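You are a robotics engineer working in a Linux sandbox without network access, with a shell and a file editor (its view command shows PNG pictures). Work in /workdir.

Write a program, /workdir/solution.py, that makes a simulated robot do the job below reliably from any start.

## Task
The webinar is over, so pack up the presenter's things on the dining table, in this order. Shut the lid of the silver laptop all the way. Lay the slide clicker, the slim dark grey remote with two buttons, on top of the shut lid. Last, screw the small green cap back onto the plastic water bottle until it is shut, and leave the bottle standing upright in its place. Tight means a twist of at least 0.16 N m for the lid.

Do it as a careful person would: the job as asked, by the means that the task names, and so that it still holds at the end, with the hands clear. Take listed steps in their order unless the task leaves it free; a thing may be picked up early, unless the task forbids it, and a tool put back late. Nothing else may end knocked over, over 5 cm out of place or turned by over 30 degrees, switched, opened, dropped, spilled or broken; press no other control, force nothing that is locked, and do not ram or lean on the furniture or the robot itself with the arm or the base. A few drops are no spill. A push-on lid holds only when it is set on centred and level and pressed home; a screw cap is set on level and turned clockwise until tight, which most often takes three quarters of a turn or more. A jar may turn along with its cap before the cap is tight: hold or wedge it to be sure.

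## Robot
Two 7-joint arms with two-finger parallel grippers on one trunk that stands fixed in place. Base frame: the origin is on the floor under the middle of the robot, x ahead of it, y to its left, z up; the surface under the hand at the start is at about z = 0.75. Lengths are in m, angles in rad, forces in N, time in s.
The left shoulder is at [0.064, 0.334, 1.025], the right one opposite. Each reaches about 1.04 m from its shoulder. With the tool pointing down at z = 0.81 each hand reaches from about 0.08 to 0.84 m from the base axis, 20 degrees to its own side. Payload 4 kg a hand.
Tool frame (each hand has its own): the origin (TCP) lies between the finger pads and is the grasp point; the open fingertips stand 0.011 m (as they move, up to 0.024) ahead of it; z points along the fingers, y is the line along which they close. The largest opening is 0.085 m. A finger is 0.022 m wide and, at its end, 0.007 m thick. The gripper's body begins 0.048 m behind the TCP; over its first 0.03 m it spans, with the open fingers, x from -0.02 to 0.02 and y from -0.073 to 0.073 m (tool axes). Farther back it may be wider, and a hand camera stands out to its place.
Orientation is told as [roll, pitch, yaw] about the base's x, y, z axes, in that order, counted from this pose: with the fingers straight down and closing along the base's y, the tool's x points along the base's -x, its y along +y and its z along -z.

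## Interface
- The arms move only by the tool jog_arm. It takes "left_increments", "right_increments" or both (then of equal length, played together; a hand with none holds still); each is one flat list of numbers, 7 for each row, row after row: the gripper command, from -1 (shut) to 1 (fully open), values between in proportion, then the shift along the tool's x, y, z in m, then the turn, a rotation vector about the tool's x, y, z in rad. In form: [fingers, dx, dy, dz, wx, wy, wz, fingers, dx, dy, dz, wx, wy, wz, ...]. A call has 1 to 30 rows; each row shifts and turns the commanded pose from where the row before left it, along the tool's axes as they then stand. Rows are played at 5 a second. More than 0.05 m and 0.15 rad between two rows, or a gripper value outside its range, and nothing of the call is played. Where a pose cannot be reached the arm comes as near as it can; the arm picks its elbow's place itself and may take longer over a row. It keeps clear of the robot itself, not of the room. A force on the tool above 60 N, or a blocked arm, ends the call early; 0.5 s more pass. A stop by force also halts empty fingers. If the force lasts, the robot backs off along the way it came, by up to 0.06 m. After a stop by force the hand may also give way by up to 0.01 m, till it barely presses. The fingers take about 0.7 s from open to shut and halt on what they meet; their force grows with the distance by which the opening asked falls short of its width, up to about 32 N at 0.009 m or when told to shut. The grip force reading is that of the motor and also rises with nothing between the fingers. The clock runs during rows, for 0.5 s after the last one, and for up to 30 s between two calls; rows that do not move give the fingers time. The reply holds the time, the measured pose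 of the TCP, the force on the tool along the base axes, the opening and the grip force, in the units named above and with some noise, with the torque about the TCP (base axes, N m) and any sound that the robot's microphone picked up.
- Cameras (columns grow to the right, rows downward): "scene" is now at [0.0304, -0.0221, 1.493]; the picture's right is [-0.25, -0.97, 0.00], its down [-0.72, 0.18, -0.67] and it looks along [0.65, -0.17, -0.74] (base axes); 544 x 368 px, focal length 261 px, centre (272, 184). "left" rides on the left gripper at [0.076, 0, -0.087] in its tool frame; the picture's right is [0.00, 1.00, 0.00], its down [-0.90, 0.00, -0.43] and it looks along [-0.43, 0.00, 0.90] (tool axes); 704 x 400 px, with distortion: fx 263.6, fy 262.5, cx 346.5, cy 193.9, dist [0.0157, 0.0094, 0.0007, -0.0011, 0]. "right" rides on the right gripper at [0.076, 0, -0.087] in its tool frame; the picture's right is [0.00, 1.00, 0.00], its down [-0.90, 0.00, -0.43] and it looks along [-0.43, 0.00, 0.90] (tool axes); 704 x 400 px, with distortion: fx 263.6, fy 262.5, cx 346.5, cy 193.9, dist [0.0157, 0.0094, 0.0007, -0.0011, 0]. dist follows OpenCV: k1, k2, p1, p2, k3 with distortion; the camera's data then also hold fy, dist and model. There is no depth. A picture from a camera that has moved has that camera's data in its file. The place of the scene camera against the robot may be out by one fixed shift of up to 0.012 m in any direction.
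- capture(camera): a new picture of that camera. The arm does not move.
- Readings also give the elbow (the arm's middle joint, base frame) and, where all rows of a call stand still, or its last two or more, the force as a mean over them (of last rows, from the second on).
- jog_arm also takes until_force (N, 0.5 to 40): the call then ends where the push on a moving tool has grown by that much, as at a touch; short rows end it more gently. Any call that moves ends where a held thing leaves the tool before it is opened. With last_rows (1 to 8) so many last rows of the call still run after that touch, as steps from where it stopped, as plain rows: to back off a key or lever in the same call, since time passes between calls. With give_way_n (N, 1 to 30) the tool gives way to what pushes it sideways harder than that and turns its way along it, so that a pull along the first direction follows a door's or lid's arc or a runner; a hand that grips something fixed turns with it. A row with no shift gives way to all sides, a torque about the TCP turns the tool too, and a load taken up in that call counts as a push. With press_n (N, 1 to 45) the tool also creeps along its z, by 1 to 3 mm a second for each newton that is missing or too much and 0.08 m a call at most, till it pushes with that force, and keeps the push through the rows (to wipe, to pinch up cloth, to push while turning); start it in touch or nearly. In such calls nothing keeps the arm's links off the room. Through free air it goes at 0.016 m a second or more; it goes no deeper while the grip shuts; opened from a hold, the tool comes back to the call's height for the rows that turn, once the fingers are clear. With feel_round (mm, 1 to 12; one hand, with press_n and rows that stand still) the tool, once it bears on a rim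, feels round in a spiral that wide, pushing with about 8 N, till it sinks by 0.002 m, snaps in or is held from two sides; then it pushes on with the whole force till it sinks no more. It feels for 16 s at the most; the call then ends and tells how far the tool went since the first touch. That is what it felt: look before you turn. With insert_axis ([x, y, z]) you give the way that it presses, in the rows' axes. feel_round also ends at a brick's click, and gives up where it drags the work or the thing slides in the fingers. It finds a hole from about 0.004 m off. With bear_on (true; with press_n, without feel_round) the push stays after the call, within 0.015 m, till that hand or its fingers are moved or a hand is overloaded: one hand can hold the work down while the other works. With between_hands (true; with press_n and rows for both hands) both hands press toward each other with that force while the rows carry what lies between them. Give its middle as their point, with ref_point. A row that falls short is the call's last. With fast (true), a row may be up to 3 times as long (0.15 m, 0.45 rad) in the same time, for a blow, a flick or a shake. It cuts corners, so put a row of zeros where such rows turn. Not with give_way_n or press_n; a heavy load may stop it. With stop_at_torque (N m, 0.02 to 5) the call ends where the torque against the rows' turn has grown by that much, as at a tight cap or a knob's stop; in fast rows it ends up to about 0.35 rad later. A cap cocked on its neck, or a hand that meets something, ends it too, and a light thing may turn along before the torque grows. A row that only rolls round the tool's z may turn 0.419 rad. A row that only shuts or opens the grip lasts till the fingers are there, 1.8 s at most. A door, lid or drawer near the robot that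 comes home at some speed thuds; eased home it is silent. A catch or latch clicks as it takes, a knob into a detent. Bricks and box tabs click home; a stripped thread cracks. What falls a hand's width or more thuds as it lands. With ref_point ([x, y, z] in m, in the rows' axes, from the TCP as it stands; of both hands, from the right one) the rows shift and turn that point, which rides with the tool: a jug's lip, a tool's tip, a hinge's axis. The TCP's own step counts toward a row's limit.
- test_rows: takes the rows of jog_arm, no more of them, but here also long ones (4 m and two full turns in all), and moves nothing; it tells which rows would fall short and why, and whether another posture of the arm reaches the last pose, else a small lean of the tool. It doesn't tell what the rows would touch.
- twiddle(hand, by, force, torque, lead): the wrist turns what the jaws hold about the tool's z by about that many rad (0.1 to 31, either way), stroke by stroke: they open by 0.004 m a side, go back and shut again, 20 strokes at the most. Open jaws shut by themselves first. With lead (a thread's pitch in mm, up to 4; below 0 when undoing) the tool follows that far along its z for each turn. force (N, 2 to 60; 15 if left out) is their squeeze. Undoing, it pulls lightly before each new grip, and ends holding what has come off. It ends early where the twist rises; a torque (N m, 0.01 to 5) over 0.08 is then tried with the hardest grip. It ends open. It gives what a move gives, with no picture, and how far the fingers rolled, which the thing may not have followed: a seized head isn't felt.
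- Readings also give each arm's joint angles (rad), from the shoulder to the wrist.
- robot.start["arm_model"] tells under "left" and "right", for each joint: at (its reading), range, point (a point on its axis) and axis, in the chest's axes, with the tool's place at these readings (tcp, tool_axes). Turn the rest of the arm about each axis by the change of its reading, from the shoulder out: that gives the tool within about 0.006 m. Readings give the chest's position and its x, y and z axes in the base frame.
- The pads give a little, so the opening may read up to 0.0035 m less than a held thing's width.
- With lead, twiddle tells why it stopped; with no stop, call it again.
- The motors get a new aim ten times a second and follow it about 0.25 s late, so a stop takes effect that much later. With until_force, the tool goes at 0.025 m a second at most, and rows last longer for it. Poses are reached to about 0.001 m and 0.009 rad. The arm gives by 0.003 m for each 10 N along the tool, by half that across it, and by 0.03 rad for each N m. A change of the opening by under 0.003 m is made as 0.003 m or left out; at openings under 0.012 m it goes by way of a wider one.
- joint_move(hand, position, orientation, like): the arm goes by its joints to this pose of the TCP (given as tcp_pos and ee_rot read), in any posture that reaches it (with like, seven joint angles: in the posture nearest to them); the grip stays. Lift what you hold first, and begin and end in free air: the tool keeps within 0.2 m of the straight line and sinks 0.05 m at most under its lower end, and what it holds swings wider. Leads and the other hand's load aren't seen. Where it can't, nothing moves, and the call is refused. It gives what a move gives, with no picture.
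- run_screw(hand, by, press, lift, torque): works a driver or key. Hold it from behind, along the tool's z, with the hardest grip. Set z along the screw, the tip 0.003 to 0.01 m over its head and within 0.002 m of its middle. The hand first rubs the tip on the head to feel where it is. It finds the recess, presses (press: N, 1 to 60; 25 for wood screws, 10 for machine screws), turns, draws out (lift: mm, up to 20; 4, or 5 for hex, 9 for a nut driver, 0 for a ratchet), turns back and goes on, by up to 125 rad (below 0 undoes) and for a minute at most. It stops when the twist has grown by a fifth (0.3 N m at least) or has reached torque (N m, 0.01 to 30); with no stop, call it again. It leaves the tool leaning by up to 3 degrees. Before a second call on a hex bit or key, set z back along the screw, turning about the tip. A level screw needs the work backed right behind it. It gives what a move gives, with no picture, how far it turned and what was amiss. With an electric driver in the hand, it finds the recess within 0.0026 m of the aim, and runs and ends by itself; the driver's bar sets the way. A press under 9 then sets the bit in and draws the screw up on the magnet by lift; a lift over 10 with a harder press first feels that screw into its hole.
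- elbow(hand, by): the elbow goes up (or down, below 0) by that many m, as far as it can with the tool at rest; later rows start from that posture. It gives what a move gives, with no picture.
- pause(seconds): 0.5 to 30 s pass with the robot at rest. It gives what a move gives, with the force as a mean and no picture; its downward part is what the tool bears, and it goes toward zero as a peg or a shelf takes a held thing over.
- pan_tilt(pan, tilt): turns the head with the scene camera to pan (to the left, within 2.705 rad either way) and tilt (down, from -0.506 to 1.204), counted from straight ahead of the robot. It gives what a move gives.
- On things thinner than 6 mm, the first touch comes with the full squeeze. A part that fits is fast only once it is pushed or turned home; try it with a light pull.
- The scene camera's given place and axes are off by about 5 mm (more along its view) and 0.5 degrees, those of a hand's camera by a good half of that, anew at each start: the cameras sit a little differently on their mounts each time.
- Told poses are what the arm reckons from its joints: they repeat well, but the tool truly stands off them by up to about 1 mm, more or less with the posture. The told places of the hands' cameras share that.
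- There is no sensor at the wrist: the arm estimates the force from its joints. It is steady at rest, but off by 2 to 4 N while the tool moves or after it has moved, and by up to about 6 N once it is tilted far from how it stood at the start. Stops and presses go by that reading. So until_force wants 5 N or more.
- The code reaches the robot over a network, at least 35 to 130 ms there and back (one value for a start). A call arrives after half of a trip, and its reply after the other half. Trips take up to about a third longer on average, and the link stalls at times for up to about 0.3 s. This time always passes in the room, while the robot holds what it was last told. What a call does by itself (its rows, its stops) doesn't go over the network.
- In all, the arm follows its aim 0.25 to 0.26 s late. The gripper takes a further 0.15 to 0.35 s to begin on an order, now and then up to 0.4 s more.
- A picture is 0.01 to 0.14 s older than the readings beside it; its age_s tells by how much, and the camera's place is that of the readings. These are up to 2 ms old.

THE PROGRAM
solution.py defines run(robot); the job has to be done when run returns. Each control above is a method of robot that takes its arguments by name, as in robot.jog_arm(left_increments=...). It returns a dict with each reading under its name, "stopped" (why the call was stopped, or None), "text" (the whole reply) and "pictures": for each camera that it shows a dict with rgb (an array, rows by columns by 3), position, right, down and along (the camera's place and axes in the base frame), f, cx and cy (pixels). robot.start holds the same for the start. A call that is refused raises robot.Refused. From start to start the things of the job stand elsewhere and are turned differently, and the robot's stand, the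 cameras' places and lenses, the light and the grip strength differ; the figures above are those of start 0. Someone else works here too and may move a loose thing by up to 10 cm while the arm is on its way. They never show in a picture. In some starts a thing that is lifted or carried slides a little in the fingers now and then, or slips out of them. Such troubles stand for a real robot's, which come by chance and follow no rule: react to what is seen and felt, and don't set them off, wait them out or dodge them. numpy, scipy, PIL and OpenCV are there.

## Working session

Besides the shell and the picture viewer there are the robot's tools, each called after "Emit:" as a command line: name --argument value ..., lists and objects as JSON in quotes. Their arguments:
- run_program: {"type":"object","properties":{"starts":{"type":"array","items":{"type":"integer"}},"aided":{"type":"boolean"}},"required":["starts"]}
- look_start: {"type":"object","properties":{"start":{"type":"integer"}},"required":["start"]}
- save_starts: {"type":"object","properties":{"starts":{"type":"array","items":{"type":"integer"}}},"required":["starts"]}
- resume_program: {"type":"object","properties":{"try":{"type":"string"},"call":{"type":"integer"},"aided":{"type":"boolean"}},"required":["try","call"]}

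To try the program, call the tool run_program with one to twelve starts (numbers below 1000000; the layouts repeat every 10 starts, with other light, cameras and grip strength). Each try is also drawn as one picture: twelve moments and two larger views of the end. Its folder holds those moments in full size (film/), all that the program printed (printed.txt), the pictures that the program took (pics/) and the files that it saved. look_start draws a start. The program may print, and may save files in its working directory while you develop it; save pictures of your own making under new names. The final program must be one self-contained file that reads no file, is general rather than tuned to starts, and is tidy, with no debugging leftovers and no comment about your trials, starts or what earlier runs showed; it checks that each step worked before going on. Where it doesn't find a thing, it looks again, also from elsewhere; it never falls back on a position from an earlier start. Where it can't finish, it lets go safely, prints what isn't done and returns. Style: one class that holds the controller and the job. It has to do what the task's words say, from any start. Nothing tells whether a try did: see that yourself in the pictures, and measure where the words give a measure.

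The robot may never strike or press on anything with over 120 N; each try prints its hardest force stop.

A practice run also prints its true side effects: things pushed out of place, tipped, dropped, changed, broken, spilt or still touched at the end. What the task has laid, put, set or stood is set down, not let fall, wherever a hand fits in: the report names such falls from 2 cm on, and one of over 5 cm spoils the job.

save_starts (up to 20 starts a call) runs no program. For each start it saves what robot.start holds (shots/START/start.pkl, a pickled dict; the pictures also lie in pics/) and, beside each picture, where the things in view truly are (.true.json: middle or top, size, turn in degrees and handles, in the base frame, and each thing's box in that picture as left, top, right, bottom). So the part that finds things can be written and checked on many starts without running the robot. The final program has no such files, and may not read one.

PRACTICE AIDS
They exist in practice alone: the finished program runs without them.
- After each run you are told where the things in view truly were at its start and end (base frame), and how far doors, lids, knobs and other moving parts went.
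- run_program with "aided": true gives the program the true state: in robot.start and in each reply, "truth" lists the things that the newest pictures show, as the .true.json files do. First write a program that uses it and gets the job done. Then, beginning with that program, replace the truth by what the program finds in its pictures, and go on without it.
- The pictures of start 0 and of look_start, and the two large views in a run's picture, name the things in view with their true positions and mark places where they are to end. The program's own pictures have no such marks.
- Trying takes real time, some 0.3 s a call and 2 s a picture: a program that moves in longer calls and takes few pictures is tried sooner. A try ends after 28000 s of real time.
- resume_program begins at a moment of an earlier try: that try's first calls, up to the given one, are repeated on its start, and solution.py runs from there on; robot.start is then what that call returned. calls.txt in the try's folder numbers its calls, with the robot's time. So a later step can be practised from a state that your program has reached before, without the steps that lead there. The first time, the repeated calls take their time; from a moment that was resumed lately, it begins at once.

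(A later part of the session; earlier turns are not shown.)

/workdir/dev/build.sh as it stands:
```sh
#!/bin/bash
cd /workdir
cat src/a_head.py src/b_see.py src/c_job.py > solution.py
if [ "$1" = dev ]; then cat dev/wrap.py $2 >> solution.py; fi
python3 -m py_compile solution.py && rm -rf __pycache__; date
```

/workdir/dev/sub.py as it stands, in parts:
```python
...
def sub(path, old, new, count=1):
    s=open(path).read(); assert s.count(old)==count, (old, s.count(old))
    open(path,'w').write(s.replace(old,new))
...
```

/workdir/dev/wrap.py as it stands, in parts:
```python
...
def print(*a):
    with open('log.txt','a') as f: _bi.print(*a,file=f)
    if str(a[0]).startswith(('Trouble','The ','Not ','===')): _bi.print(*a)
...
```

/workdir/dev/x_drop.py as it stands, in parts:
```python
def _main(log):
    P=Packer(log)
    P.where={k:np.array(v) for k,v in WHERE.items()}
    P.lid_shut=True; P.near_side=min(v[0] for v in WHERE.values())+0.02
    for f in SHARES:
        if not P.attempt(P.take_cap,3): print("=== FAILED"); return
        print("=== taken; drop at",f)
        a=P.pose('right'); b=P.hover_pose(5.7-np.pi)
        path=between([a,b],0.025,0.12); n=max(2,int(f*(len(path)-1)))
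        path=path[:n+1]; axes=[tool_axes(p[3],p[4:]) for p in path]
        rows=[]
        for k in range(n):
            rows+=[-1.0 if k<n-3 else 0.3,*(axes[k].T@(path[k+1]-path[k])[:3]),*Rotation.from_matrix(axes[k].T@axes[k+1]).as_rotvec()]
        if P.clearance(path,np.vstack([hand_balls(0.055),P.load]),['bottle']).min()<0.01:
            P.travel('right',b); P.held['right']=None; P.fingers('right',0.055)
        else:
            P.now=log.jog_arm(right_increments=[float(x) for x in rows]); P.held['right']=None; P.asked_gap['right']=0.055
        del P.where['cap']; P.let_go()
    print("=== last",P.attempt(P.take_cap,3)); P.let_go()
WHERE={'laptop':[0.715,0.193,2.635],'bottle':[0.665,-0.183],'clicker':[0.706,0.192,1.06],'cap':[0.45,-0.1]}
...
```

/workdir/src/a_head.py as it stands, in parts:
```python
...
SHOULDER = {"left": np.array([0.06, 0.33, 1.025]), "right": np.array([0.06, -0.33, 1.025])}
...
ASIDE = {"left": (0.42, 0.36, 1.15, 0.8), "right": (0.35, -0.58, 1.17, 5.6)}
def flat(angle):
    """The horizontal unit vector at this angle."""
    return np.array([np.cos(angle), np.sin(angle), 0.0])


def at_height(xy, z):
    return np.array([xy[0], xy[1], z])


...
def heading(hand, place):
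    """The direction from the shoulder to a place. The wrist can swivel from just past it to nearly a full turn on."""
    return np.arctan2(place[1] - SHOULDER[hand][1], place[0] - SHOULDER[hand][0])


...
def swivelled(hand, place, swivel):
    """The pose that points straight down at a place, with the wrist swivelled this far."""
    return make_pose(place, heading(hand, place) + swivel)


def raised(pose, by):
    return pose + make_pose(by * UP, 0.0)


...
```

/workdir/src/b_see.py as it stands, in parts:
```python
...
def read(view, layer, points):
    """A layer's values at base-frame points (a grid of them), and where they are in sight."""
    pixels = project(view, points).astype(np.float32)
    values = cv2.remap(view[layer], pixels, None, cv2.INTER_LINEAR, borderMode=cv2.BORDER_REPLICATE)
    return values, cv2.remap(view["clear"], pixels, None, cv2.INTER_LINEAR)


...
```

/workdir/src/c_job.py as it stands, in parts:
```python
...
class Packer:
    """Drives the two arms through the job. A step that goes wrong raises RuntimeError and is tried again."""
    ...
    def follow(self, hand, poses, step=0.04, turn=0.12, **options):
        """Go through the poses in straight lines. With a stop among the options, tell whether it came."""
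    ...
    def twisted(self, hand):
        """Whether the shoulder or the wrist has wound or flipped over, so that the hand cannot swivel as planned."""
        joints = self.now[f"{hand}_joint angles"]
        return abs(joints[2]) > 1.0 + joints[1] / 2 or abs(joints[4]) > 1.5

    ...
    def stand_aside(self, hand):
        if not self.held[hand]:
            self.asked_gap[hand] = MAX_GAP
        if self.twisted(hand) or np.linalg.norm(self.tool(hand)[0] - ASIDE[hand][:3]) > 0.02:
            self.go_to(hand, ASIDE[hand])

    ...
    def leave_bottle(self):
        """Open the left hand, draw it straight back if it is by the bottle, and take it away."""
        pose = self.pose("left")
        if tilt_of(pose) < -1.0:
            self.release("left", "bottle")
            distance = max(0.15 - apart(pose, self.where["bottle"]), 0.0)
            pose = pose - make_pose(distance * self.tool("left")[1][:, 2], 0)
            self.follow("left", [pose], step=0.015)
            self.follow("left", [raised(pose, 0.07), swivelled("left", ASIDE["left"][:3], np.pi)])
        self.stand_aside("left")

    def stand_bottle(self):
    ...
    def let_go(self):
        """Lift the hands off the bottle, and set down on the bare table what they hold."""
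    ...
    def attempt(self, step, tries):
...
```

```bash
cd /workdir && cat > dev/x_leave.py <<'EOF'
MAXCALLS=60
def _main(log):
    P=Packer(log)
    def J(h='left'): return np.round(P.now[h+'_joint angles'],2), P.now[h+'_elbow']
    back=P.pose('left'); print('=== at',np.round(back,3),J())
    P.asked_gap['right']=0.052
    for mode in ('elbow','radial','elbow','radial'):
        def go():
            pose=P.pose('left')
            if mode=='elbow':
                P.now=log.elbow(hand='left',by=0.3); print('=== elbow',J(), P.now['text'][-200:])
                P.follow("left", [raised(pose, 0.07), swivelled("left", ASIDE["left"][:3], np.pi)])
            else:
                way=heading('left',pose)
                P.follow("left", [raised(pose, 0.07), swivelled('left', at_height(SHOULDER['left']+0.42*flat(way),1.15),np.pi)]); print('=== up',J())
                P.follow("left", [swivelled("left", ASIDE["left"][:3], np.pi)])
            print('===',mode,J(),P.twisted('left'))
            P.stand_aside('left')
            P.follow('left',[raised(back,0.07),back]); print('=== back',J())
        P.attempt(go,1)
EOF
dev/build.sh dev dev/x_leave.py
```

```text
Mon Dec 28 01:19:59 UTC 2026
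```

Emit:
resume_program --try "048_start22" --call 121 --aided true

```text
start 22: the program ran to its end; ended at 249 s after 14 calls; force stops 0; side effects: none; picture: runs/049_start22/film.png
truly, at the start (base frame, m): laptop lid middle [0.645, 0.021, 0.872], turned to 101.5 degrees (shut 0.0, open 105.0); slide clicker middle [0.373, 0.01, 0.759], turned -48.0 degrees; laptop middle [0.717, 0.149, 0.759], turned 151.0 degrees; water bottle middle [0.504, -0.447, 0.856], turned -140.0 degrees; left mouse button middle [0.395, 0.159, 0.771], slid to -0.0 (shut 0.0, open 0.001); mouse wheel middle [0.382, 0.168, 0.772], turned to 0.0 degrees (shut 0.0, open 360.0); right mouse button middle [0.369, 0.176, 0.771], slid to -0.0 (shut 0.0, open 0.001); computer mouse middle [0.396, 0.189, 0.768], turned 146.0 degrees; power key middle [0.56, 0.133, 0.765], slid to -0.0 (shut 0.0, open 0.002); clicker back button middle [0.377, 0.006, 0.768], slid to -0.0 (shut 0.0, open 0.002); mouse pad middle [0.424, 0.202, 0.762], turned 0.0 degrees; delete key middle [0.573, 0.145, 0.765], slid to -0.0 (shut 0.0, open 0.002); louder key middle [0.578, 0.123, 0.765], slid to -0.0 (shut 0.0, open 0.002); clicker next button middle [0.393, -0.012, 0.768], slid to -0.0 (shut 0.0, open 0.002); lid middle [0.45, -0.15, 0.756], turned 0.0 degrees; backslash key middle [0.578, 0.165, 0.765], slid to -0.0 (shut 0.0, open 0.002)
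truly, at the end (base frame, m): laptop lid middle [0.715, 0.143, 0.77], turned to -0.0 degrees (shut 0.0, open 105.0); slide clicker middle [0.715, 0.145, 0.782], turned 61.0 degrees; laptop middle [0.718, 0.149, 0.758], turned 151.0 degrees; water bottle middle [0.504, -0.447, 0.856], turned -141.0 degrees; lid middle [0.504, -0.447, 0.96], turned -147.0 degrees; microphone head middle [0.81, -0.59, 0.892], turned to 0.0 degrees (shut 0.0, open 60.0); USB stick middle [0.64, -0.65, 0.754], turned 20.0 degrees; microphone mute button middle [0.776, -0.61, 0.767], slid to -0.0 (shut 0.0, open 0.002); mouse pad middle [0.424, 0.202, 0.762], turned 0.0 degrees; computer mouse middle [0.396, 0.189, 0.768], turned 146.0 degrees; right mouse button middle [0.369, 0.176, 0.771], slid to -0.0 (shut 0.0, open 0.001); mouse wheel middle [0.382, 0.168, 0.772], turned to 0.0 degrees (shut 0.0, open 360.0); left mouse button middle [0.395, 0.159, 0.771], slid to -0.0 (shut 0.0, open 0.001); desk microphone middle [0.81, -0.59, 0.813], turned 0.0 degrees
truly, parts that move: laptop lid turns from 0 (shut) to 105 (open) degrees: 101.5 at the start, -0 to 101.5 on the way, -0 at the end; left mouse button slides from 0 (shut) to 1 (open) mm: -0 at the start, -0 to -0 on the way, -0 at the end; mouse wheel turns from 0 (shut) to 360 (open) degrees: 0 at the start, 0 to 0 on the way, 0 at the end; right mouse button slides from 0 (shut) to 1 (open) mm: -0 at the start, -0 to -0 on the way, -0 at the end; power key slides from 0 (shut) to 2 (open) mm: -0 at the start, -0 to -0 on the way, -0 at the end; clicker back button slides from 0 (shut) to 2 (open) mm: -0 at the start, -0 to -0 on the way, -0 at the end; delete key slides from 0 (shut) to 2 (open) mm: -0 at the start, -0 to -0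 on the way, -0 at the end; louder key slides from 0 (shut) to 2 (open) mm: -0 at the start, -0 to -0 on the way, -0 at the end
=== at [ 0.432 -0.32   0.87   2.088  0.676 -1.192] (array([ 0.41,  1.47, -1.09,  1.81,  0.03, -1.1 ,  1.12]), [0.4461, 0.171, 1.0742])
=== elbow (array([ 0.9 ,  1.07, -0.22,  1.82,  0.01, -1.11,  0.19]), [0.293, 0.045, 1.229]) 44, -0.367, 1.421, -2.033]
right_elbow: [0.2439, -0.2759, 1.3991]
chest position: [-0.0001, 0.0, 1.0248]
chest axes: [[1.0, 0.0, 0.0], [0.0, 1.0, 0.0], [0.0, 0.0, 1.0]]
head pan, tilt: [-0.318, 0.806]
=== elbow (array([-0.98,  0.28, -1.21,  1.37,  0.26,  1.66, -0.28]), [0.1141, 0.4273, 1.4312]) True
=== joint_move left from [0.4198, 0.3596, 1.1517] [-0.977, 0.281, -1.21, 1.375, 0.26, 1.662, -0.279] to [-0.122, 0.113, -0.037, 1.407, 0.0, 1.62, 2.342]
=== back (array([ 0.39,  1.51, -1.16,  1.81,  0.03, -1.1 ,  1.2 ]), [0.4509, 0.177, 1.055])
=== up (array([ 0.31,  0.66, -1.59,  1.2 , -2.45, -1.87,  2.53]), [0.303, 0.2638, 1.3622])
=== radial (array([-0.99,  0.65, -1.81,  1.37, -2.48, -1.88,  2.41]), [0.187, 0.5449, 1.3639]) True
Trouble: the left hand did not get there (out of reach).
=== elbow (array([-0.88,  0.84, -2.06,  1.39, -2.3 , -2.05,  3.06]), [0.2469, 0.5771, 1.3099]) 44, -0.367, 1.419, -2.033]
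right_elbow: [0.2439, -0.2759, 1.3991]
chest position: [-0.0001, 0.0, 1.0248]
chest axes: [[1.0, 0.0, 0.0], [0.0, 1.0, 0.0], [0.0, 0.0, 1.0]]
head pan, tilt: [-0.318, 0.806]
Trouble: the left hand did not get there (out of reach).
Trouble: the left hand did not get there (out of reach).
```

```bash
cd /workdir && cat dev/sub.py && python3 - <<'EOF'
import sys; sys.path.insert(0,'dev')
from sub import *
sub(C,'''        """Open the left hand, draw it straight back if it is by the bottle, and take it away."""''','''        """Open the left hand, draw it straight back if it is by the bottle, and take it away, elbow up, lest the wrist flip."""''')
sub(C,'''            self.follow("left", [pose], step=0.015)
            self.follow("left", [raised(pose, 0.07), swivelled''','''            self.follow("left", [pose], step=0.015)
            with suppress(self.robot.Refused):
                self.now = self.robot.elbow(hand="left", by=0.3)
            self.follow("left", [raised(pose, 0.07), swivelled''')
EOF
grep -n "lay_clicker" runs/048_start5/log.txt | tail -3 | cut -c1-160;  grep -n "lay_clicker" runs/048_start9/log.txt | tail -3 | cut -c1-160; grep -n "lay_clicker" runs/048_start20/log.txt | tail -3 | cut -c1-160; grep -n -B12 -A3 "slid in" runs/048_start9/log.txt | cut -c1-220
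```

```text
A,B,C='/workdir/src/a_head.py','/workdir/src/b_see.py','/workdir/src/c_job.py'
def sub(path, old, new, count=1):
    s=open(path).read(); assert s.count(old)==count, (old, s.count(old))
    open(path,'w').write(s.replace(old,new))
def cut(path, start, end, new):
    s=open(path).read(); a=s.index(start); b=s.index(end,a)
    open(path,'w').write(s[:a]+new+s[b:])
61:#49 pic11 left look_again<lay_clicker s=[0.727, 0.215, 0.782],61.0,0 w=[0.665, -0.183, 0.856],46.0,0 l=[0.45, -0.1, 0.756],0.0,0 [0.7141, 0.1926, 0.8981]
43:#37 pic8 left look_again<lay_clicker s=[0.735, 0.164, 0.782],61.0,0 w=[0.468, -0.389, 0.856],163.0,0 l=[0.5, -0.15, 0.756],0.0,0 [0.7285, 0.1534, 0.8995]
42:#36 pic8 left look_again<lay_clicker s=[0.663, 0.094, 0.782],61.0,0 w=[0.626, -0.427, 0.856],-165.0,0 l=[0.4, -0.2, 0.756],0.0,0 [0.6629, 0.0943, 0.8995]
57-#46 t=110.2 r touch_down<take [0.5008, -0.1512, 0.7705] [-0.002, 0.001, -1.445] F [0.0, -0.7, 0.5] Tz 0.07 g 0.052 0.2 stopped in row 14 (right hand): FORCE
58-#47 t=111.0 r to_height<take [0.5006, -0.151, 0.776] [0.0, 0.001, -1.445] F [-0.7, -0.9, -0.9] Tz -0.13 g 0.0524 0.1
59-#48 t=112.4 r fingers<grasp [0.5013, -0.1509, 0.7763] [0.0, 0.001, -1.445] F [-0.5, -0.7, -1.0] Tz -0.17 g 0.0313 30.5
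60-#49 t=113.5 r fingers<release [0.5012, -0.1509, 0.7763] [0.0, 0.001, -1.445] F [-0.5, -0.9, -1.0] Tz -0.17 g 0.0524 0.1
61-#50 t=116.5 r take_cap<screw_cap_on [0.5014, -0.1513, 0.776] [-0.003, -0.004, -3.021] F [0.9, -0.3, -0.5] Tz -0.06 g 0.0524 0.1
62-#51 t=118.4 r fingers<grasp [0.5014, -0.1512, 0.7763] [-0.003, -0.004, -3.019] F [1.0, -0.3, -0.4] Tz -0.08 g 0.0313 29.4
63-#53 pic11 right take_cap<screw_cap_on s=[0.735, 0.164, 0.782],61.0,0 w=[0.468, -0.389, 0.856],163.0,0 l=[0.501, -0.151, 0.757],0.0,0 [0.5014, -0.1512, 0.7763]
64-      match_cap [ 0.4998 -0.1515] 0.945 0.8s
65-      hollow False -0.23
66-#54 t=121.9 r to_height<take_cap [0.5013, -0.1515, 0.8162] [-0.003, -0.002, -3.019] F [0.6, 0.3, -0.6] Tz -0.09 g 0.0313 29.9
67-#55 t=125.6 r travel<hover_over_neck [0.4648, -0.3847, 1.0173] [0.0, 0.004, 2.415] F [-1.8, -0.2, -0.2] Tz -0.05 g 0.0313 30.0
68-#57 pic12 right see_neck<hover_over_neck s=[0.735, 0.164, 0.782],61.0,0 w=[0.468, -0.389, 0.856],163.0,0 l=[0.465, -0.385, 1.001],-44.0,1 [0.4647, -0.3845, 1.0175]
69:Trouble: the cap has slid in the fingers.
70-#58 t=127.6 r to_height<let_go [0.4647, -0.3847, 1.0231] [0.0, 0.005, 2.417] F [-1.4, -0.9, -0.7] Tz -0.19 g 0.0313 30.4
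71-#59 t=131.4 r travel<set_down [0.4893, -0.19, 0.8225] [0.0, -0.002, 2.311] F [1.3, -1.9, -0.7] Tz -0.04 g 0.0313 30.3
72-#60 t=136.3 r touch_down<put [0.4893, -0.1899, 0.7738] [0.0, -0.002, 2.311] F [-0.2, -1.5, 2.1] Tz 0.09 g 0.0313 29.4 stopped in row 22 (right hand): FORCE
```

```bash
cd /workdir && sed -i "s/^WHERE=.*/WHERE={'laptop':[0.715,0.193,2.635],'bottle':[0.665,-0.183],'clicker':[0.727,0.215,1.06],'cap':[0.45,-0.1]}/; s/^SHARES=.*/SHARES=[0.6,0.9,0.45,0.75,0.5]\nMAXCALLS=520/" dev/x_drop.py && python3 - <<'EOF'
p='/workdir/dev/x_drop.py'
s=open(p).read()
s=s.replace('''    print("=== last",P.attempt(P.take_cap,3)); P.let_go()''','''    print("=== last",P.attempt(P.screw_cap_on,4) and P.attempt(P.tighten_cap,1) and P.attempt(P.stand_bottle,2))''')
open(p,'w').write(s)
EOF
dev/build.sh dev dev/x_drop.py
```

```text
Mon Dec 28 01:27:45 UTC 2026
```

Emit:
resume_program --try "048_start5" --call 49 --aided true

```text
start 5: the program ran to its end; ended at 578 s after 286 calls; force stops 0; side effects: water bottle/cap on the floor; water bottle/cap was dropped, not set down; picture: runs/050_start5/film.png
truly, at the start (base frame, m): laptop lid middle [0.645, 0.071, 0.872], turned to 101.5 degrees (shut 0.0, open 105.0); slide clicker middle [0.464, -0.229, 0.759], turned -19.0 degrees; laptop middle [0.717, 0.199, 0.759], turned 151.0 degrees; water bottle middle [0.665, -0.183, 0.856], turned 46.0 degrees; clicker back button middle [0.47, -0.231, 0.768], slid to -0.0 (shut 0.0, open 0.002); clicker next button middle [0.492, -0.239, 0.768], slid to -0.0 (shut 0.0, open 0.002); lid middle [0.45, -0.1, 0.756], turned 0.0 degrees
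truly, at the end (base frame, m): laptop lid middle [0.715, 0.193, 0.77], turned to -0.0 degrees (shut 0.0, open 105.0); slide clicker middle [0.727, 0.215, 0.782], turned 61.0 degrees; laptop middle [0.718, 0.199, 0.758], turned 151.0 degrees; water bottle middle [0.665, -0.183, 0.856], turned 46.0 degrees; computer mouse middle [0.396, 0.239, 0.768], turned 146.0 degrees; mouse pad middle [0.424, 0.252, 0.762], turned 0.0 degrees; right mouse button middle [0.369, 0.226, 0.771], slid to -0.0 (shut 0.0, open 0.001); left mouse button middle [0.395, 0.209, 0.771], slid to -0.0 (shut 0.0, open 0.001)
truly, parts that move: laptop lid turns from 0 (shut) to 105 (open) degrees: 101.5 at the start, -0 to 101.5 on the way, -0 at the end; clicker back button slides from 0 (shut) to 2 (open) mm: -0 at the start, -0 to -0 on the way, -0 at the end; clicker next button slides from 0 (shut) to 2 (open) mm: -0 at the start, -0 to -0 on the way, -0 at the end; mouse wheel turns from 0 (shut) to 360 (open) degrees: 0 at the start, 0 to 0 on the way, 0 at the end; left mouse button slides from 0 (shut) to 1 (open) mm: -0 at the start, -0 to -0 on the way, -0 at the end; right mouse button slides from 0 (shut) to 1 (open) mm: -0 at the start, -0 to -0 on the way, -0 at the end; power key slides from 0 (shut) to 2 (open) mm: -0 at the start, -0 to -0 on the way, -0 at the end; quieter key slides from 0 (shut) to 2 (open) mm: -0 at the start, -0 to -0 on the way, -0 at the end
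=== taken; drop at 0.6
=== taken; drop at 0.9
Trouble: the cap slipped out of the fingers.
=== taken; drop at 0.45
=== taken; drop at 0.75
Trouble: the cap is not to be seen.
Trouble: the cap is not to be seen.
Trouble: the cap is not to be seen.
=== FAILED
```

```bash
cd /workdir && grep -E "===|Trouble|pic|hollow|turn_cap|_main" runs/050_start5/log.txt | cut -c1-200 | head -90
```

```text
#2 t=111.7 r travel<pick [0.4493, -0.1012, 0.8741] [0.002, -0.002, -1.299] F [-0.9, 0.0, 2.4] Tz -0.09 g 0.0525 0.0
#4 pic1 right look_again<pick s=[0.727, 0.215, 0.782],61.0,0 w=[0.665, -0.183, 0.856],46.0,0 l=[0.45, -0.1, 0.756],0.0,0 [0.4494, -0.1013, 0.8741]
#5 t=115.2 r travel<pick [0.451, -0.0973, 0.7981] [-0.004, 0.005, -1.299] F [-0.3, 1.0, 0.7] Tz -0.04 g 0.0525 0.0
#7 pic2 right look_again<pick s=[0.727, 0.215, 0.782],61.0,0 w=[0.665, -0.183, 0.856],46.0,0 l=[0.45, -0.1, 0.756],0.0,0 [0.4508, -0.0974, 0.7983]
#8 t=118.5 r travel<pick [0.4516, -0.0984, 0.798] [0.003, -0.005, -1.3] F [0.0, 0.2, 0.6] Tz -0.08 g 0.0525 0.0
#13 t=128.5 r take_cap<_main [0.4518, -0.0985, 0.7766] [0.0, 0.002, -2.866] F [-0.5, 0.8, 1.1] Tz -0.05 g 0.0525 0.0
#16 pic3 right take_cap<_main s=[0.727, 0.215, 0.782],61.0,0 w=[0.665, -0.183, 0.856],46.0,0 l=[0.451, -0.098, 0.757],0.0,0 [0.4516, -0.0984, 0.7765]
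      hollow False 0.01
=== taken; drop at 0.6
#18 t=135.8 r _main [0.5699, -0.145, 0.9333] [0.004, -0.002, 3.054] F [-1.5, 0.2, 0.2] Tz -0.16 g 0.0556 0.0 heard: thud
#20 pic4 right pick<fetch s=[0.727, 0.215, 0.782],61.0,0 w=[0.665, -0.183, 0.856],46.0,0 l=[0.558, -0.142, 0.756],-17.0,0 [0.5696, -0.145, 0.9333]
#21 t=143.8 r travel<pick [0.56, -0.1432, 0.8729] [0.0, 0.002, -0.723] F [-1.1, 2.7, -1.0] Tz -0.02 g 0.0525 0.0
#23 pic5 right look_again<pick s=[0.727, 0.215, 0.782],61.0,0 w=[0.665, -0.183, 0.856],46.0,0 l=[0.558, -0.142, 0.756],-17.0,0 [0.5601, -0.1434, 0.8731]
#24 t=147.7 r travel<pick [0.5594, -0.1399, 0.7983] [0.0, 0.0, -0.721] F [-0.2, -0.1, -0.8] Tz 0.0 g 0.0525 0.1
#26 pic6 right look_again<pick s=[0.727, 0.215, 0.782],61.0,0 w=[0.665, -0.183, 0.856],46.0,0 l=[0.558, -0.142, 0.756],-17.0,0 [0.559, -0.1399, 0.7984]
#27 t=151.3 r travel<pick [0.559, -0.1399, 0.7983] [0.0, -0.002, -0.717] F [-0.4, 0.6, -0.9] Tz 0.03 g 0.0525 0.0
#32 t=161.4 r take_cap<_main [0.559, -0.1404, 0.7759] [-0.005, 0.004, -2.29] F [-3.2, 1.2, 0.0] Tz -0.09 g 0.0525 0.0
#35 pic7 right take_cap<_main s=[0.727, 0.215, 0.782],61.0,0 w=[0.665, -0.183, 0.856],46.0,0 l=[0.559, -0.14, 0.757],-16.0,0 [0.559, -0.1404, 0.776]
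      hollow False -0.02
=== taken; drop at 0.9
#37 t=169.8 r travel<_main [0.6554, -0.1793, 1.0159] [0.0, 0.002, 2.8] F [-1.9, -0.6, -0.7] Tz -0.05 g 0.0315 28.4
#38 t=171.1 r fingers<_main [0.6558, -0.1793, 1.0161] [0.0, 0.004, 2.8] F [-1.5, -0.2, -0.9] Tz -0.07 g 0.0556 0.1 heard: thud
#41 pic8 right pick<fetch s=[0.727, 0.215, 0.782],61.0,0 w=[0.665, -0.183, 0.856],46.0,0 l=[0.596, -0.271, 0.756],178.0,180 [0.6559, -0.1794, 1.023]
#42 t=177.2 r travel<pick [0.5963, -0.2715, 0.8739] [0.002, -0.004, 2.81] F [-1.2, 1.5, 0.2] Tz -0.02 g 0.0528 0.1
#44 pic9 right look_again<pick s=[0.727, 0.215, 0.782],61.0,0 w=[0.665, -0.183, 0.856],46.0,0 l=[0.596, -0.271, 0.756],178.0,180 [0.5959, -0.2716, 0.8738]
#45 t=181.0 r travel<pick [0.5965, -0.2717, 0.7983] [-0.002, 0.003, 2.801] F [0.5, 1.3, 0.2] Tz 0.04 g 0.0528 0.0
#47 pic10 right look_again<pick s=[0.727, 0.215, 0.782],61.0,0 w=[0.665, -0.183, 0.856],46.0,0 l=[0.596, -0.271, 0.756],178.0,180 [0.5963, -0.2722, 0.7982]
#48 t=185.0 r travel<pick [0.5956, -0.2724, 0.7985] [0.002, -0.002, 2.81] F [-0.4, 1.2, 0.7] Tz -0.01 g 0.0528 0.1
#53 t=194.9 r take_cap<_main [0.5953, -0.2723, 0.7763] [0.002, 0.0, 1.237] F [0.2, -0.6, 0.5] Tz -0.03 g 0.0525 0.2
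#56 pic11 right take_cap<_main s=[0.727, 0.215, 0.782],61.0,0 w=[0.665, -0.183, 0.856],46.0,0 l=[0.595, -0.273, 0.757],178.0,180 [0.5953, -0.2723, 0.7764]
      hollow True 0.88
Trouble: the cap slipped out of the fingers.
#61 pic12 right pick<fetch s=[0.727, 0.215, 0.782],61.0,0 w=[0.665, -0.183, 0.856],46.0,0 l=[0.463, -0.225, 0.756],-163.0,180 [0.4697, -0.221, 0.9207]
#62 t=209.3 r travel<pick [0.462, -0.2253, 0.873] [0.002, -0.002, 2.454] F [-2.2, -0.6, -1.6] Tz 0.13 g 0.0525 0.1
#64 pic13 right look_again<pick s=[0.727, 0.215, 0.782],61.0,0 w=[0.665, -0.183, 0.856],46.0,0 l=[0.463, -0.225, 0.756],-163.0,180 [0.4619, -0.2249, 0.8731]
#65 t=213.0 r travel<pick [0.4629, -0.226, 0.7979] [-0.001, 0.004, 2.454] F [-2.1, -0.3, 0.2] Tz 0.02 g 0.0525 0.1
#67 pic14 right look_again<pick s=[0.727, 0.215, 0.782],61.0,0 w=[0.665, -0.183, 0.856],46.0,0 l=[0.463, -0.225, 0.756],-163.0,180 [0.4631, -0.2261, 0.7982]
#68 t=216.2 r travel<pick [0.4631, -0.2261, 0.7982] [-0.001, 0.005, 2.454] F [-2.2, -0.3, 0.2] Tz 0.03 g 0.0525 0.0
#73 t=226.1 r take_cap<_main [0.4623, -0.2263, 0.7764] [0.003, -0.002, 0.883] F [-2.7, 0.3, -0.6] Tz -0.01 g 0.0525 0.0
#76 pic15 right take_cap<_main s=[0.727, 0.215, 0.782],61.0,0 w=[0.665, -0.183, 0.856],46.0,0 l=[0.463, -0.227, 0.757],-164.0,180 [0.4632, -0.2265, 0.7762]
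      hollow True 0.98
#81 t=240.7 r turn_cap<take_cap [0.4713, -0.2298, 0.7856] [-0.005, -0.677, 1.665] F [-1.2, 1.3, 0.2] Tz -0.06 g 0.0522 0.1
#85 t=248.8 r turn_cap<take_cap [0.4684, -0.206, 0.7915] [-0.003, 0.888, 1.663] F [-0.6, -2.0, -0.6] Tz 0.03 g 0.0311 28.6
#89 pic16 right look_again<turn_cap s=[0.727, 0.215, 0.782],61.0,0 w=[0.665, -0.183, 0.856],46.0,0 l=[0.471, -0.228, 0.766],-175.0,90 [0.4683, -0.2067, 0.7755]
#90 t=258.9 r turn_cap<take_cap [0.4697, -0.2397, 0.7845] [0.0, -0.681, 1.662] F [-1.7, 0.1, -0.1] Tz -0.16 g 0.0522 0.1
#94 t=267.3 r turn_cap<take_cap [0.4682, -0.2162, 0.7916] [0.003, 0.892, 1.665] F [-2.7, -1.6, 0.9] Tz 0.4 g 0.0311 28.7
#98 pic17 right look_again<turn_cap s=[0.727, 0.215, 0.782],61.0,0 w=[0.665, -0.183, 0.856],46.0,0 l=[0.47, -0.231, 0.756],102.0,0 [0.4684, -0.2165, 0.7732]
#100 t=278.3 r travel<pick [0.4685, -0.232, 0.8726] [0.003, 0.0, 2.438] F [1.0, 0.9, 0.0] Tz 0.06 g 0.0525 0.1
#102 pic18 right look_again<pick s=[0.727, 0.215, 0.782],61.0,0 w=[0.665, -0.183, 0.856],46.0,0 l=[0.47, -0.231, 0.756],102.0,0 [0.4686, -0.2322, 0.8726]
#103 t=282.2 r travel<pick [0.4696, -0.2335, 0.7982] [0.003, -0.002, 2.435] F [-1.3, -0.2, -0.8] Tz -0.03 g 0.0525 0.1
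#105 pic19 right look_again<pick s=[0.727, 0.215, 0.782],61.0,0 w=[0.665, -0.183, 0.856],46.0,0 l=[0.47, -0.231, 0.756],102.0,0 [0.4697, -0.2336, 0.7983]
#106 t=286.1 r travel<pick [0.4694, -0.2325, 0.7986] [0.002, 0.0, 2.426] F [-1.3, 0.1, -0.6] Tz -0.03 g 0.0525 0.1
#111 t=295.9 r take_cap<_main [0.4701, -0.2327, 0.7763] [0.0, -0.003, 0.854] F [-1.0, -0.9, 1.2] Tz 0.04 g 0.0528 0.1
#114 pic20 right take_cap<_main s=[0.727, 0.215, 0.782],61.0,0 w=[0.665, -0.183, 0.856],46.0,0 l=[0.47, -0.233, 0.757],102.0,0 [0.4702, -0.2328, 0.7761]
      hollow False -0.07
=== taken; drop at 0.45
#116 t=302.7 r _main [0.5467, -0.2107, 0.8995] [-0.002, 0.0, 1.662] F [-2.2, -0.7, -0.8] Tz -0.05 g 0.0553 0.1 heard: thud
#118 pic21 right pick<fetch s=[0.727, 0.215, 0.782],61.0,0 w=[0.665, -0.183, 0.856],46.0,0 l=[0.533, -0.212, 0.756],-12.0,180 [0.5463, -0.2109, 0.899]
#119 t=307.7 r travel<pick [0.5311, -0.2105, 0.8731] [0.006, 0.0, 2.446] F [-3.1, -0.9, 0.9] Tz 0.07 g 0.0525 0.1
#121 pic22 right look_again<pick s=[0.727, 0.215, 0.782],61.0,0 w=[0.665, -0.183, 0.856],46.0,0 l=[0.533, -0.212, 0.756],-12.0,180 [0.5314, -0.2109, 0.8731]
#122 t=311.7 r travel<pick [0.5334, -0.2128, 0.7972] [-0.004, -0.002, 2.442] F [-1.0, 0.7, -0.1] Tz 0.07 g 0.0525 0.0
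#124 pic23 right look_again<pick s=[0.727, 0.215, 0.782],61.0,0 w=[0.665, -0.183, 0.856],46.0,0 l=[0.533, -0.212, 0.756],-12.0,180 [0.5332, -0.2128, 0.7977]
#125 t=314.9 r travel<pick [0.5316, -0.2128, 0.7986] [-0.005, -0.002, 2.442] F [-0.8, 0.2, -0.2] Tz 0.03 g 0.0525 0.1
#130 t=324.6 r take_cap<_main [0.5318, -0.2131, 0.7767] [-0.002, 0.0, 0.876] F [-1.0, 1.0, -1.2] Tz 0.16 g 0.0522 0.0
#133 pic24 right take_cap<_main s=[0.727, 0.215, 0.782],61.0,0 w=[0.665, -0.183, 0.856],46.0,0 l=[0.531, -0.213, 0.757],-14.0,180 [0.5317, -0.2129, 0.7766]
      hollow True 1.03
#138 t=340.1 r turn_cap<take_cap [0.4718, -0.2297, 0.7853] [-0.003, -0.679, 1.665] F [-0.8, 1.3, -1.0] Tz -0.06 g 0.0525 0.1
#142 t=348.1 r turn_cap<take_cap [0.4699, -0.2055, 0.7921] [0.007, 0.894, 1.655] F [-0.9, -2.1, -0.3] Tz 0.12 g 0.0311 27.9
#146 pic25 right look_again<turn_cap s=[0.727, 0.215, 0.782],61.0,0 w=[0.665, -0.183, 0.856],46.0,0 l=[0.473, -0.225, 0.766],4.0,90 [0.4693, -0.2061, 0.7756]
#147 t=358.6 r turn_cap<take_cap [0.4735, -0.2364, 0.7851] [-0.01, -0.677, 1.668] F [-1.4, 0.9, 1.3] Tz -0.08 g 0.0525 0.0
#151 t=366.5 r turn_cap<take_cap [0.4706, -0.2118, 0.7916] [0.005, 0.888, 1.656] F [-2.4, -1.9, 1.0] Tz 0.35 g 0.0315 28.5
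#155 pic26 right look_again<turn_cap s=[0.727, 0.215, 0.782],61.0,0 w=[0.665, -0.183, 0.856],46.0,0 l=[0.472, -0.224, 0.756],-26.0,0 [0.4708, -0.2132, 0.7734]
#157 t=377.9 r travel<pick [0.4703, -0.2246, 0.8732] [0.005, 0.0, 2.454] F [-0.6, 0.2, -2.1] Tz -0.06 g 0.0525 0.1
#159 pic27 right look_again<pick s=[0.727, 0.215, 0.782],61.0,0 w=[0.665, -0.183, 0.856],46.0,0 l=[0.472, -0.224, 0.756],-26.0,0 [0.4703, -0.2251, 0.8728]
#160 t=382.2 r travel<pick [0.4725, -0.2262, 0.7985] [0.007, -0.002, 2.451] F [-1.8, -0.2, 0.4] Tz -0.02 g 0.0525 0.0
#162 pic28 right look_again<pick s=[0.727, 0.215, 0.782],61.0,0 w=[0.665, -0.183, 0.856],46.0,0 l=[0.472, -0.224, 0.756],-26.0,0 [0.4723, -0.2263, 0.7984]
#163 t=386.0 r travel<pick [0.4724, -0.2256, 0.7979] [-0.002, -0.003, 2.445] F [-1.6, 0.2, 0.8] Tz 0.0 g 0.0525 0.0
#168 t=395.9 r take_cap<_main [0.4717, -0.2258, 0.7759] [0.003, 0.0, 0.873] F [-3.5, 1.0, -1.8] Tz 0.05 g 0.0528 0.2
#171 pic29 right take_cap<_main s=[0.727, 0.215, 0.782],61.0,0 w=[0.665, -0.183, 0.856],46.0,0 l=[0.472, -0.226, 0.757],-27.0,0 [0.472, -0.2255, 0.7762]
      hollow False -0.04
=== taken; drop at 0.75
#173 t=405.6 r travel<_main [0.6556, -0.1801, 1.0179] [0.0, 0.002, 2.798] F [-1.7, 2.2, 2.3] Tz 0.04 g 0.0311 28.1
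#174 t=406.9 r fingers<_main [0.6558, -0.1801, 1.0181] [0.002, 0.002, 2.801] F [-1.7, 2.2, 1.9] Tz 0.03 g 0.0553 0.1 heard: thud
#177 pic30 right pick<fetch s=[0.727, 0.215, 0.782],61.0,0 w=[0.665, -0.183, 0.856],46.0,0 l=[0.313, -0.212, 0.762],-170.0,105 [0.6556, -0.1798, 1.0232]
#180 pic31 right search<pick s=[0.727, 0.215, 0.782],61.0,0 w=[0.665, -0.183, 0.856],46.0,0 l=[0.313, -0.212, 0.762],-170.0,105 [0.4197, -0.2998, 1.1992]
#183 pic32 right search<pick s=[0.727, 0.215, 0.782],61.0,0 w=[0.665, -0.183, 0.856],46.0,0 l=[0.313, -0.212, 0.762],-170.0,105 [0.5191, -0.1996, 1.1394]
#186 pic33 right search<pick s=[0.727, 0.215, 0.782],61.0,0 w=[0.665, -0.183, 0.856],46.0,0 l=[0.313, -0.212, 0.762],-170.0,105 [0.3203, -0.2502, 1.1502]
#189 pic34 right search<pick s=[0.727, 0.215, 0.782],61.0,0 w=[0.665, -0.183, 0.856],46.0,0 l=[0.313, -0.212, 0.762],-170.0,105 [0.4702, -0.4796, 1.1518]
#193 pic35 left search<pick s=[0.727, 0.215, 0.782],61.0,0 w=[0.665, -0.183, 0.856],46.0,0 l=[0.313, -0.212, 0.762],-170.0,105 [0.4693, 0.2509, 1.1998]
#196 pic36 left search<pick s=[0.727, 0.215, 0.782],61.0,0 w=[0.665, -0.183, 0.856],46.0,0 l=[0.313, -0.212, 0.762],-170.0,105 [0.4499, 0.0509, 1.1497]
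```

```bash
cd /workdir; dev/build.sh final; python3 -m pyflakes solution.py 2>&1 | head; python3 - <<'EOF'
import ast,re
s=open('/workdir/solution.py').read()
t=ast.parse(s)
names=[]
for n in t.body:
    if isinstance(n,ast.Assign):
        for tg in n.targets:
            names+= [e.id for e in (tg.elts if isinstance(tg,ast.Tuple) else [tg])]
    elif isinstance(n,ast.FunctionDef): names.append(n.name)
    elif isinstance(n,ast.ClassDef): names+=[m.name for m in n.body if isinstance(m,ast.FunctionDef)]
print([n for n in names if len(re.findall(r'\b'+n+r'\b',s))<2])
print([ (a,len(re.findall(r'self\.'+a+r'\b',s))) for a in set(re.findall(r'self\.(\w+) = ',s))])
L=s.split('\n'); print(len(L), max(map(len,L)), sum(len(l)>120 for l in L), sum(len(l)>130 for l in L))
for i,l in enumerate(L):
    if len(l)>130: print(i+1,len(l),l.strip()[:80])
EOF
```

```text
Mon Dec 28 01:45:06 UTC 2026
python3.13: No module named pyflakes
['__init__']
[('held', 14), ('cap_in_grip', 3), ('twist_zero', 3), ('load', 5), ('grip_height', 8), ('table', 29), ('now', 19), ('cap_on', 3), ('robot', 13), ('lid_shut', 4), ('left_at', 5), ('cap_turned', 6), ('where', 48), ('asked_gap', 13), ('near_side', 3)]
1228 135 27 2
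181 135 links = [(x, half + y, tip + z) for x in (-0.018, 0.018) for y, z in ((0, -0.055
286 131 """The pose in area, on a surface at z, at which the clicker stands out best in 
```

```bash
cd /workdir && awk 'length>120{print FILENAME":"FNR": "$0}' src/*.py
```

```text
src/a_head.py:48: LOOKOUTS = {"left": [(0.47, 0.25, 1.20, 0.55), (0.45, 0.05, 1.15, 0.8), (0.55, 0.20, 1.14, 1.6), (0.34, 0.20, 1.15, 0.55)],
src/a_head.py:49:             "right": [(0.42, -0.30, 1.20, 5.75), (0.52, -0.20, 1.14, 5.5), (0.32, -0.25, 1.15, 5.75), (0.47, -0.48, 1.15, 5.75)]}
src/b_see.py:40:         finger = [(x, half + y, tip + z) for x in (-0.012, 0.012) for y, z in ((0, 0), (0.009, 0), (0, -0.075), (0.02, -0.04))]
src/b_see.py:41:         links = [(x, half + y, tip + z) for x in (-0.018, 0.018) for y, z in ((0, -0.055), (0.026, -0.048), (0.045, -0.08), (0, -0.1))]
src/b_see.py:146:     """The pose in area, on a surface at z, at which the clicker stands out best in a layer and shows its buttons, and how well."""
src/b_see.py:157:         return 0.4 * body[0] + 0.25 * body[1] + 0.35 * contrast(view, "light", buttons, pose, top + 0.001, (0.002, 0.003))
src/b_see.py:163:     """The same by the outline alone, which counts for less: the clicker lies face down on z, or stands there on a long side."""
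src/b_see.py:181:     """How far along an upright face, with this middle and long axis, two light buttons show side by side, and how plainly."""
src/b_see.py:194:     """How much of a cap's outline is a green edge. It lies flat on a surface at z or, given a yaw, stands on its side."""
src/b_see.py:258:         wall = np.stack([x + BOTTLE_RADIUS * np.cos(facing + turn), y + BOTTLE_RADIUS * np.sin(facing + turn), 0 * x + table], -1)
src/b_see.py:262:         white += seen * (read(view, "light", wall + LABEL_HEIGHT * UP)[0] - read(view, "light", wall + BAND_HEIGHT * UP)[0]) / 7
src/c_job.py:63:         steps = [(*(axes[k].T @ (path[k + 1] - path[k])[:3]), *Rotation.from_matrix(axes[k].T @ axes[k + 1]).as_rotvec())
src/c_job.py:82:         """Go straight down, at most a little past the expected height, till something is felt; give the height, or None."""
src/c_job.py:136:             for shift in ((-0.07, 0, 0), (-0.14, 0, 0), (0, 0.1, 0), (0, -0.1, 0), (-0.07, 0.07, 0), (0, 0, 0.08), (0, 0, 0.16)):
src/c_job.py:170:                 self.now = self.robot.joint_move(hand=hand, position=post[:3], orientation=(0, 0, wrap(way + post[3])), like=like)
src/c_job.py:298:         above, behind, *arc = max(paths, key=lambda path: min(0.04, *self.clearance(path[:6], hand_balls(0.0), ["bottle"])))
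src/c_job.py:341:             if 0.5 + abs(tilt) / 2 < swivel < 5.8 - abs(tilt) / 2 and in_reach(hand, pose) and in_reach(hand, raised(pose, 0.1)):
src/c_job.py:427:         low = max(self.table + 0.046, self.surface(place) + 0.023, self.surface(self.pose(hand)) + 0.033) + self.grip_height
src/c_job.py:443:             all_round = self.clearance([grip_pose(spot, yaw, 0.0, MAX_GAP) for yaw in np.arange(0, 6.2, 0.8)], balls, others)
src/c_job.py:458:         """Get a thing into this hand, upright. Where reach or room is short, either hand first moves it to a free place."""
src/c_job.py:501:         """Ways (effort, hand and pose) to grip the standing clicker at a spot and roll it so that this face comes up."""
src/c_job.py:514:         """Look at the faces of a clicker that stands on a long side, and roll it over, with the buttons up if there is room.
src/c_job.py:526:                 along, buttons = match_buttons(self.look(hand), foot + CLICKER_HALF[1] * UP + CLICKER_HEIGHT / 2 * face, axis)
src/c_job.py:551:         """Carry the clicker low and end first over the hinge, and lay it as near the lid's middle as the arm reaches."""
src/c_job.py:571:         """Take the held cap to a free place and roll it on by quarter turns, setting it down after each, till it lies flat."""
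src/c_job.py:712:         """Turn the cap on in small steps till it is tight. Where the wrist runs out, grip anew and hold the bottle harder."""
src/c_job.py:731:         """Open the left hand, draw it straight back if it is by the bottle, and take it away, elbow up, lest the wrist flip."""
```

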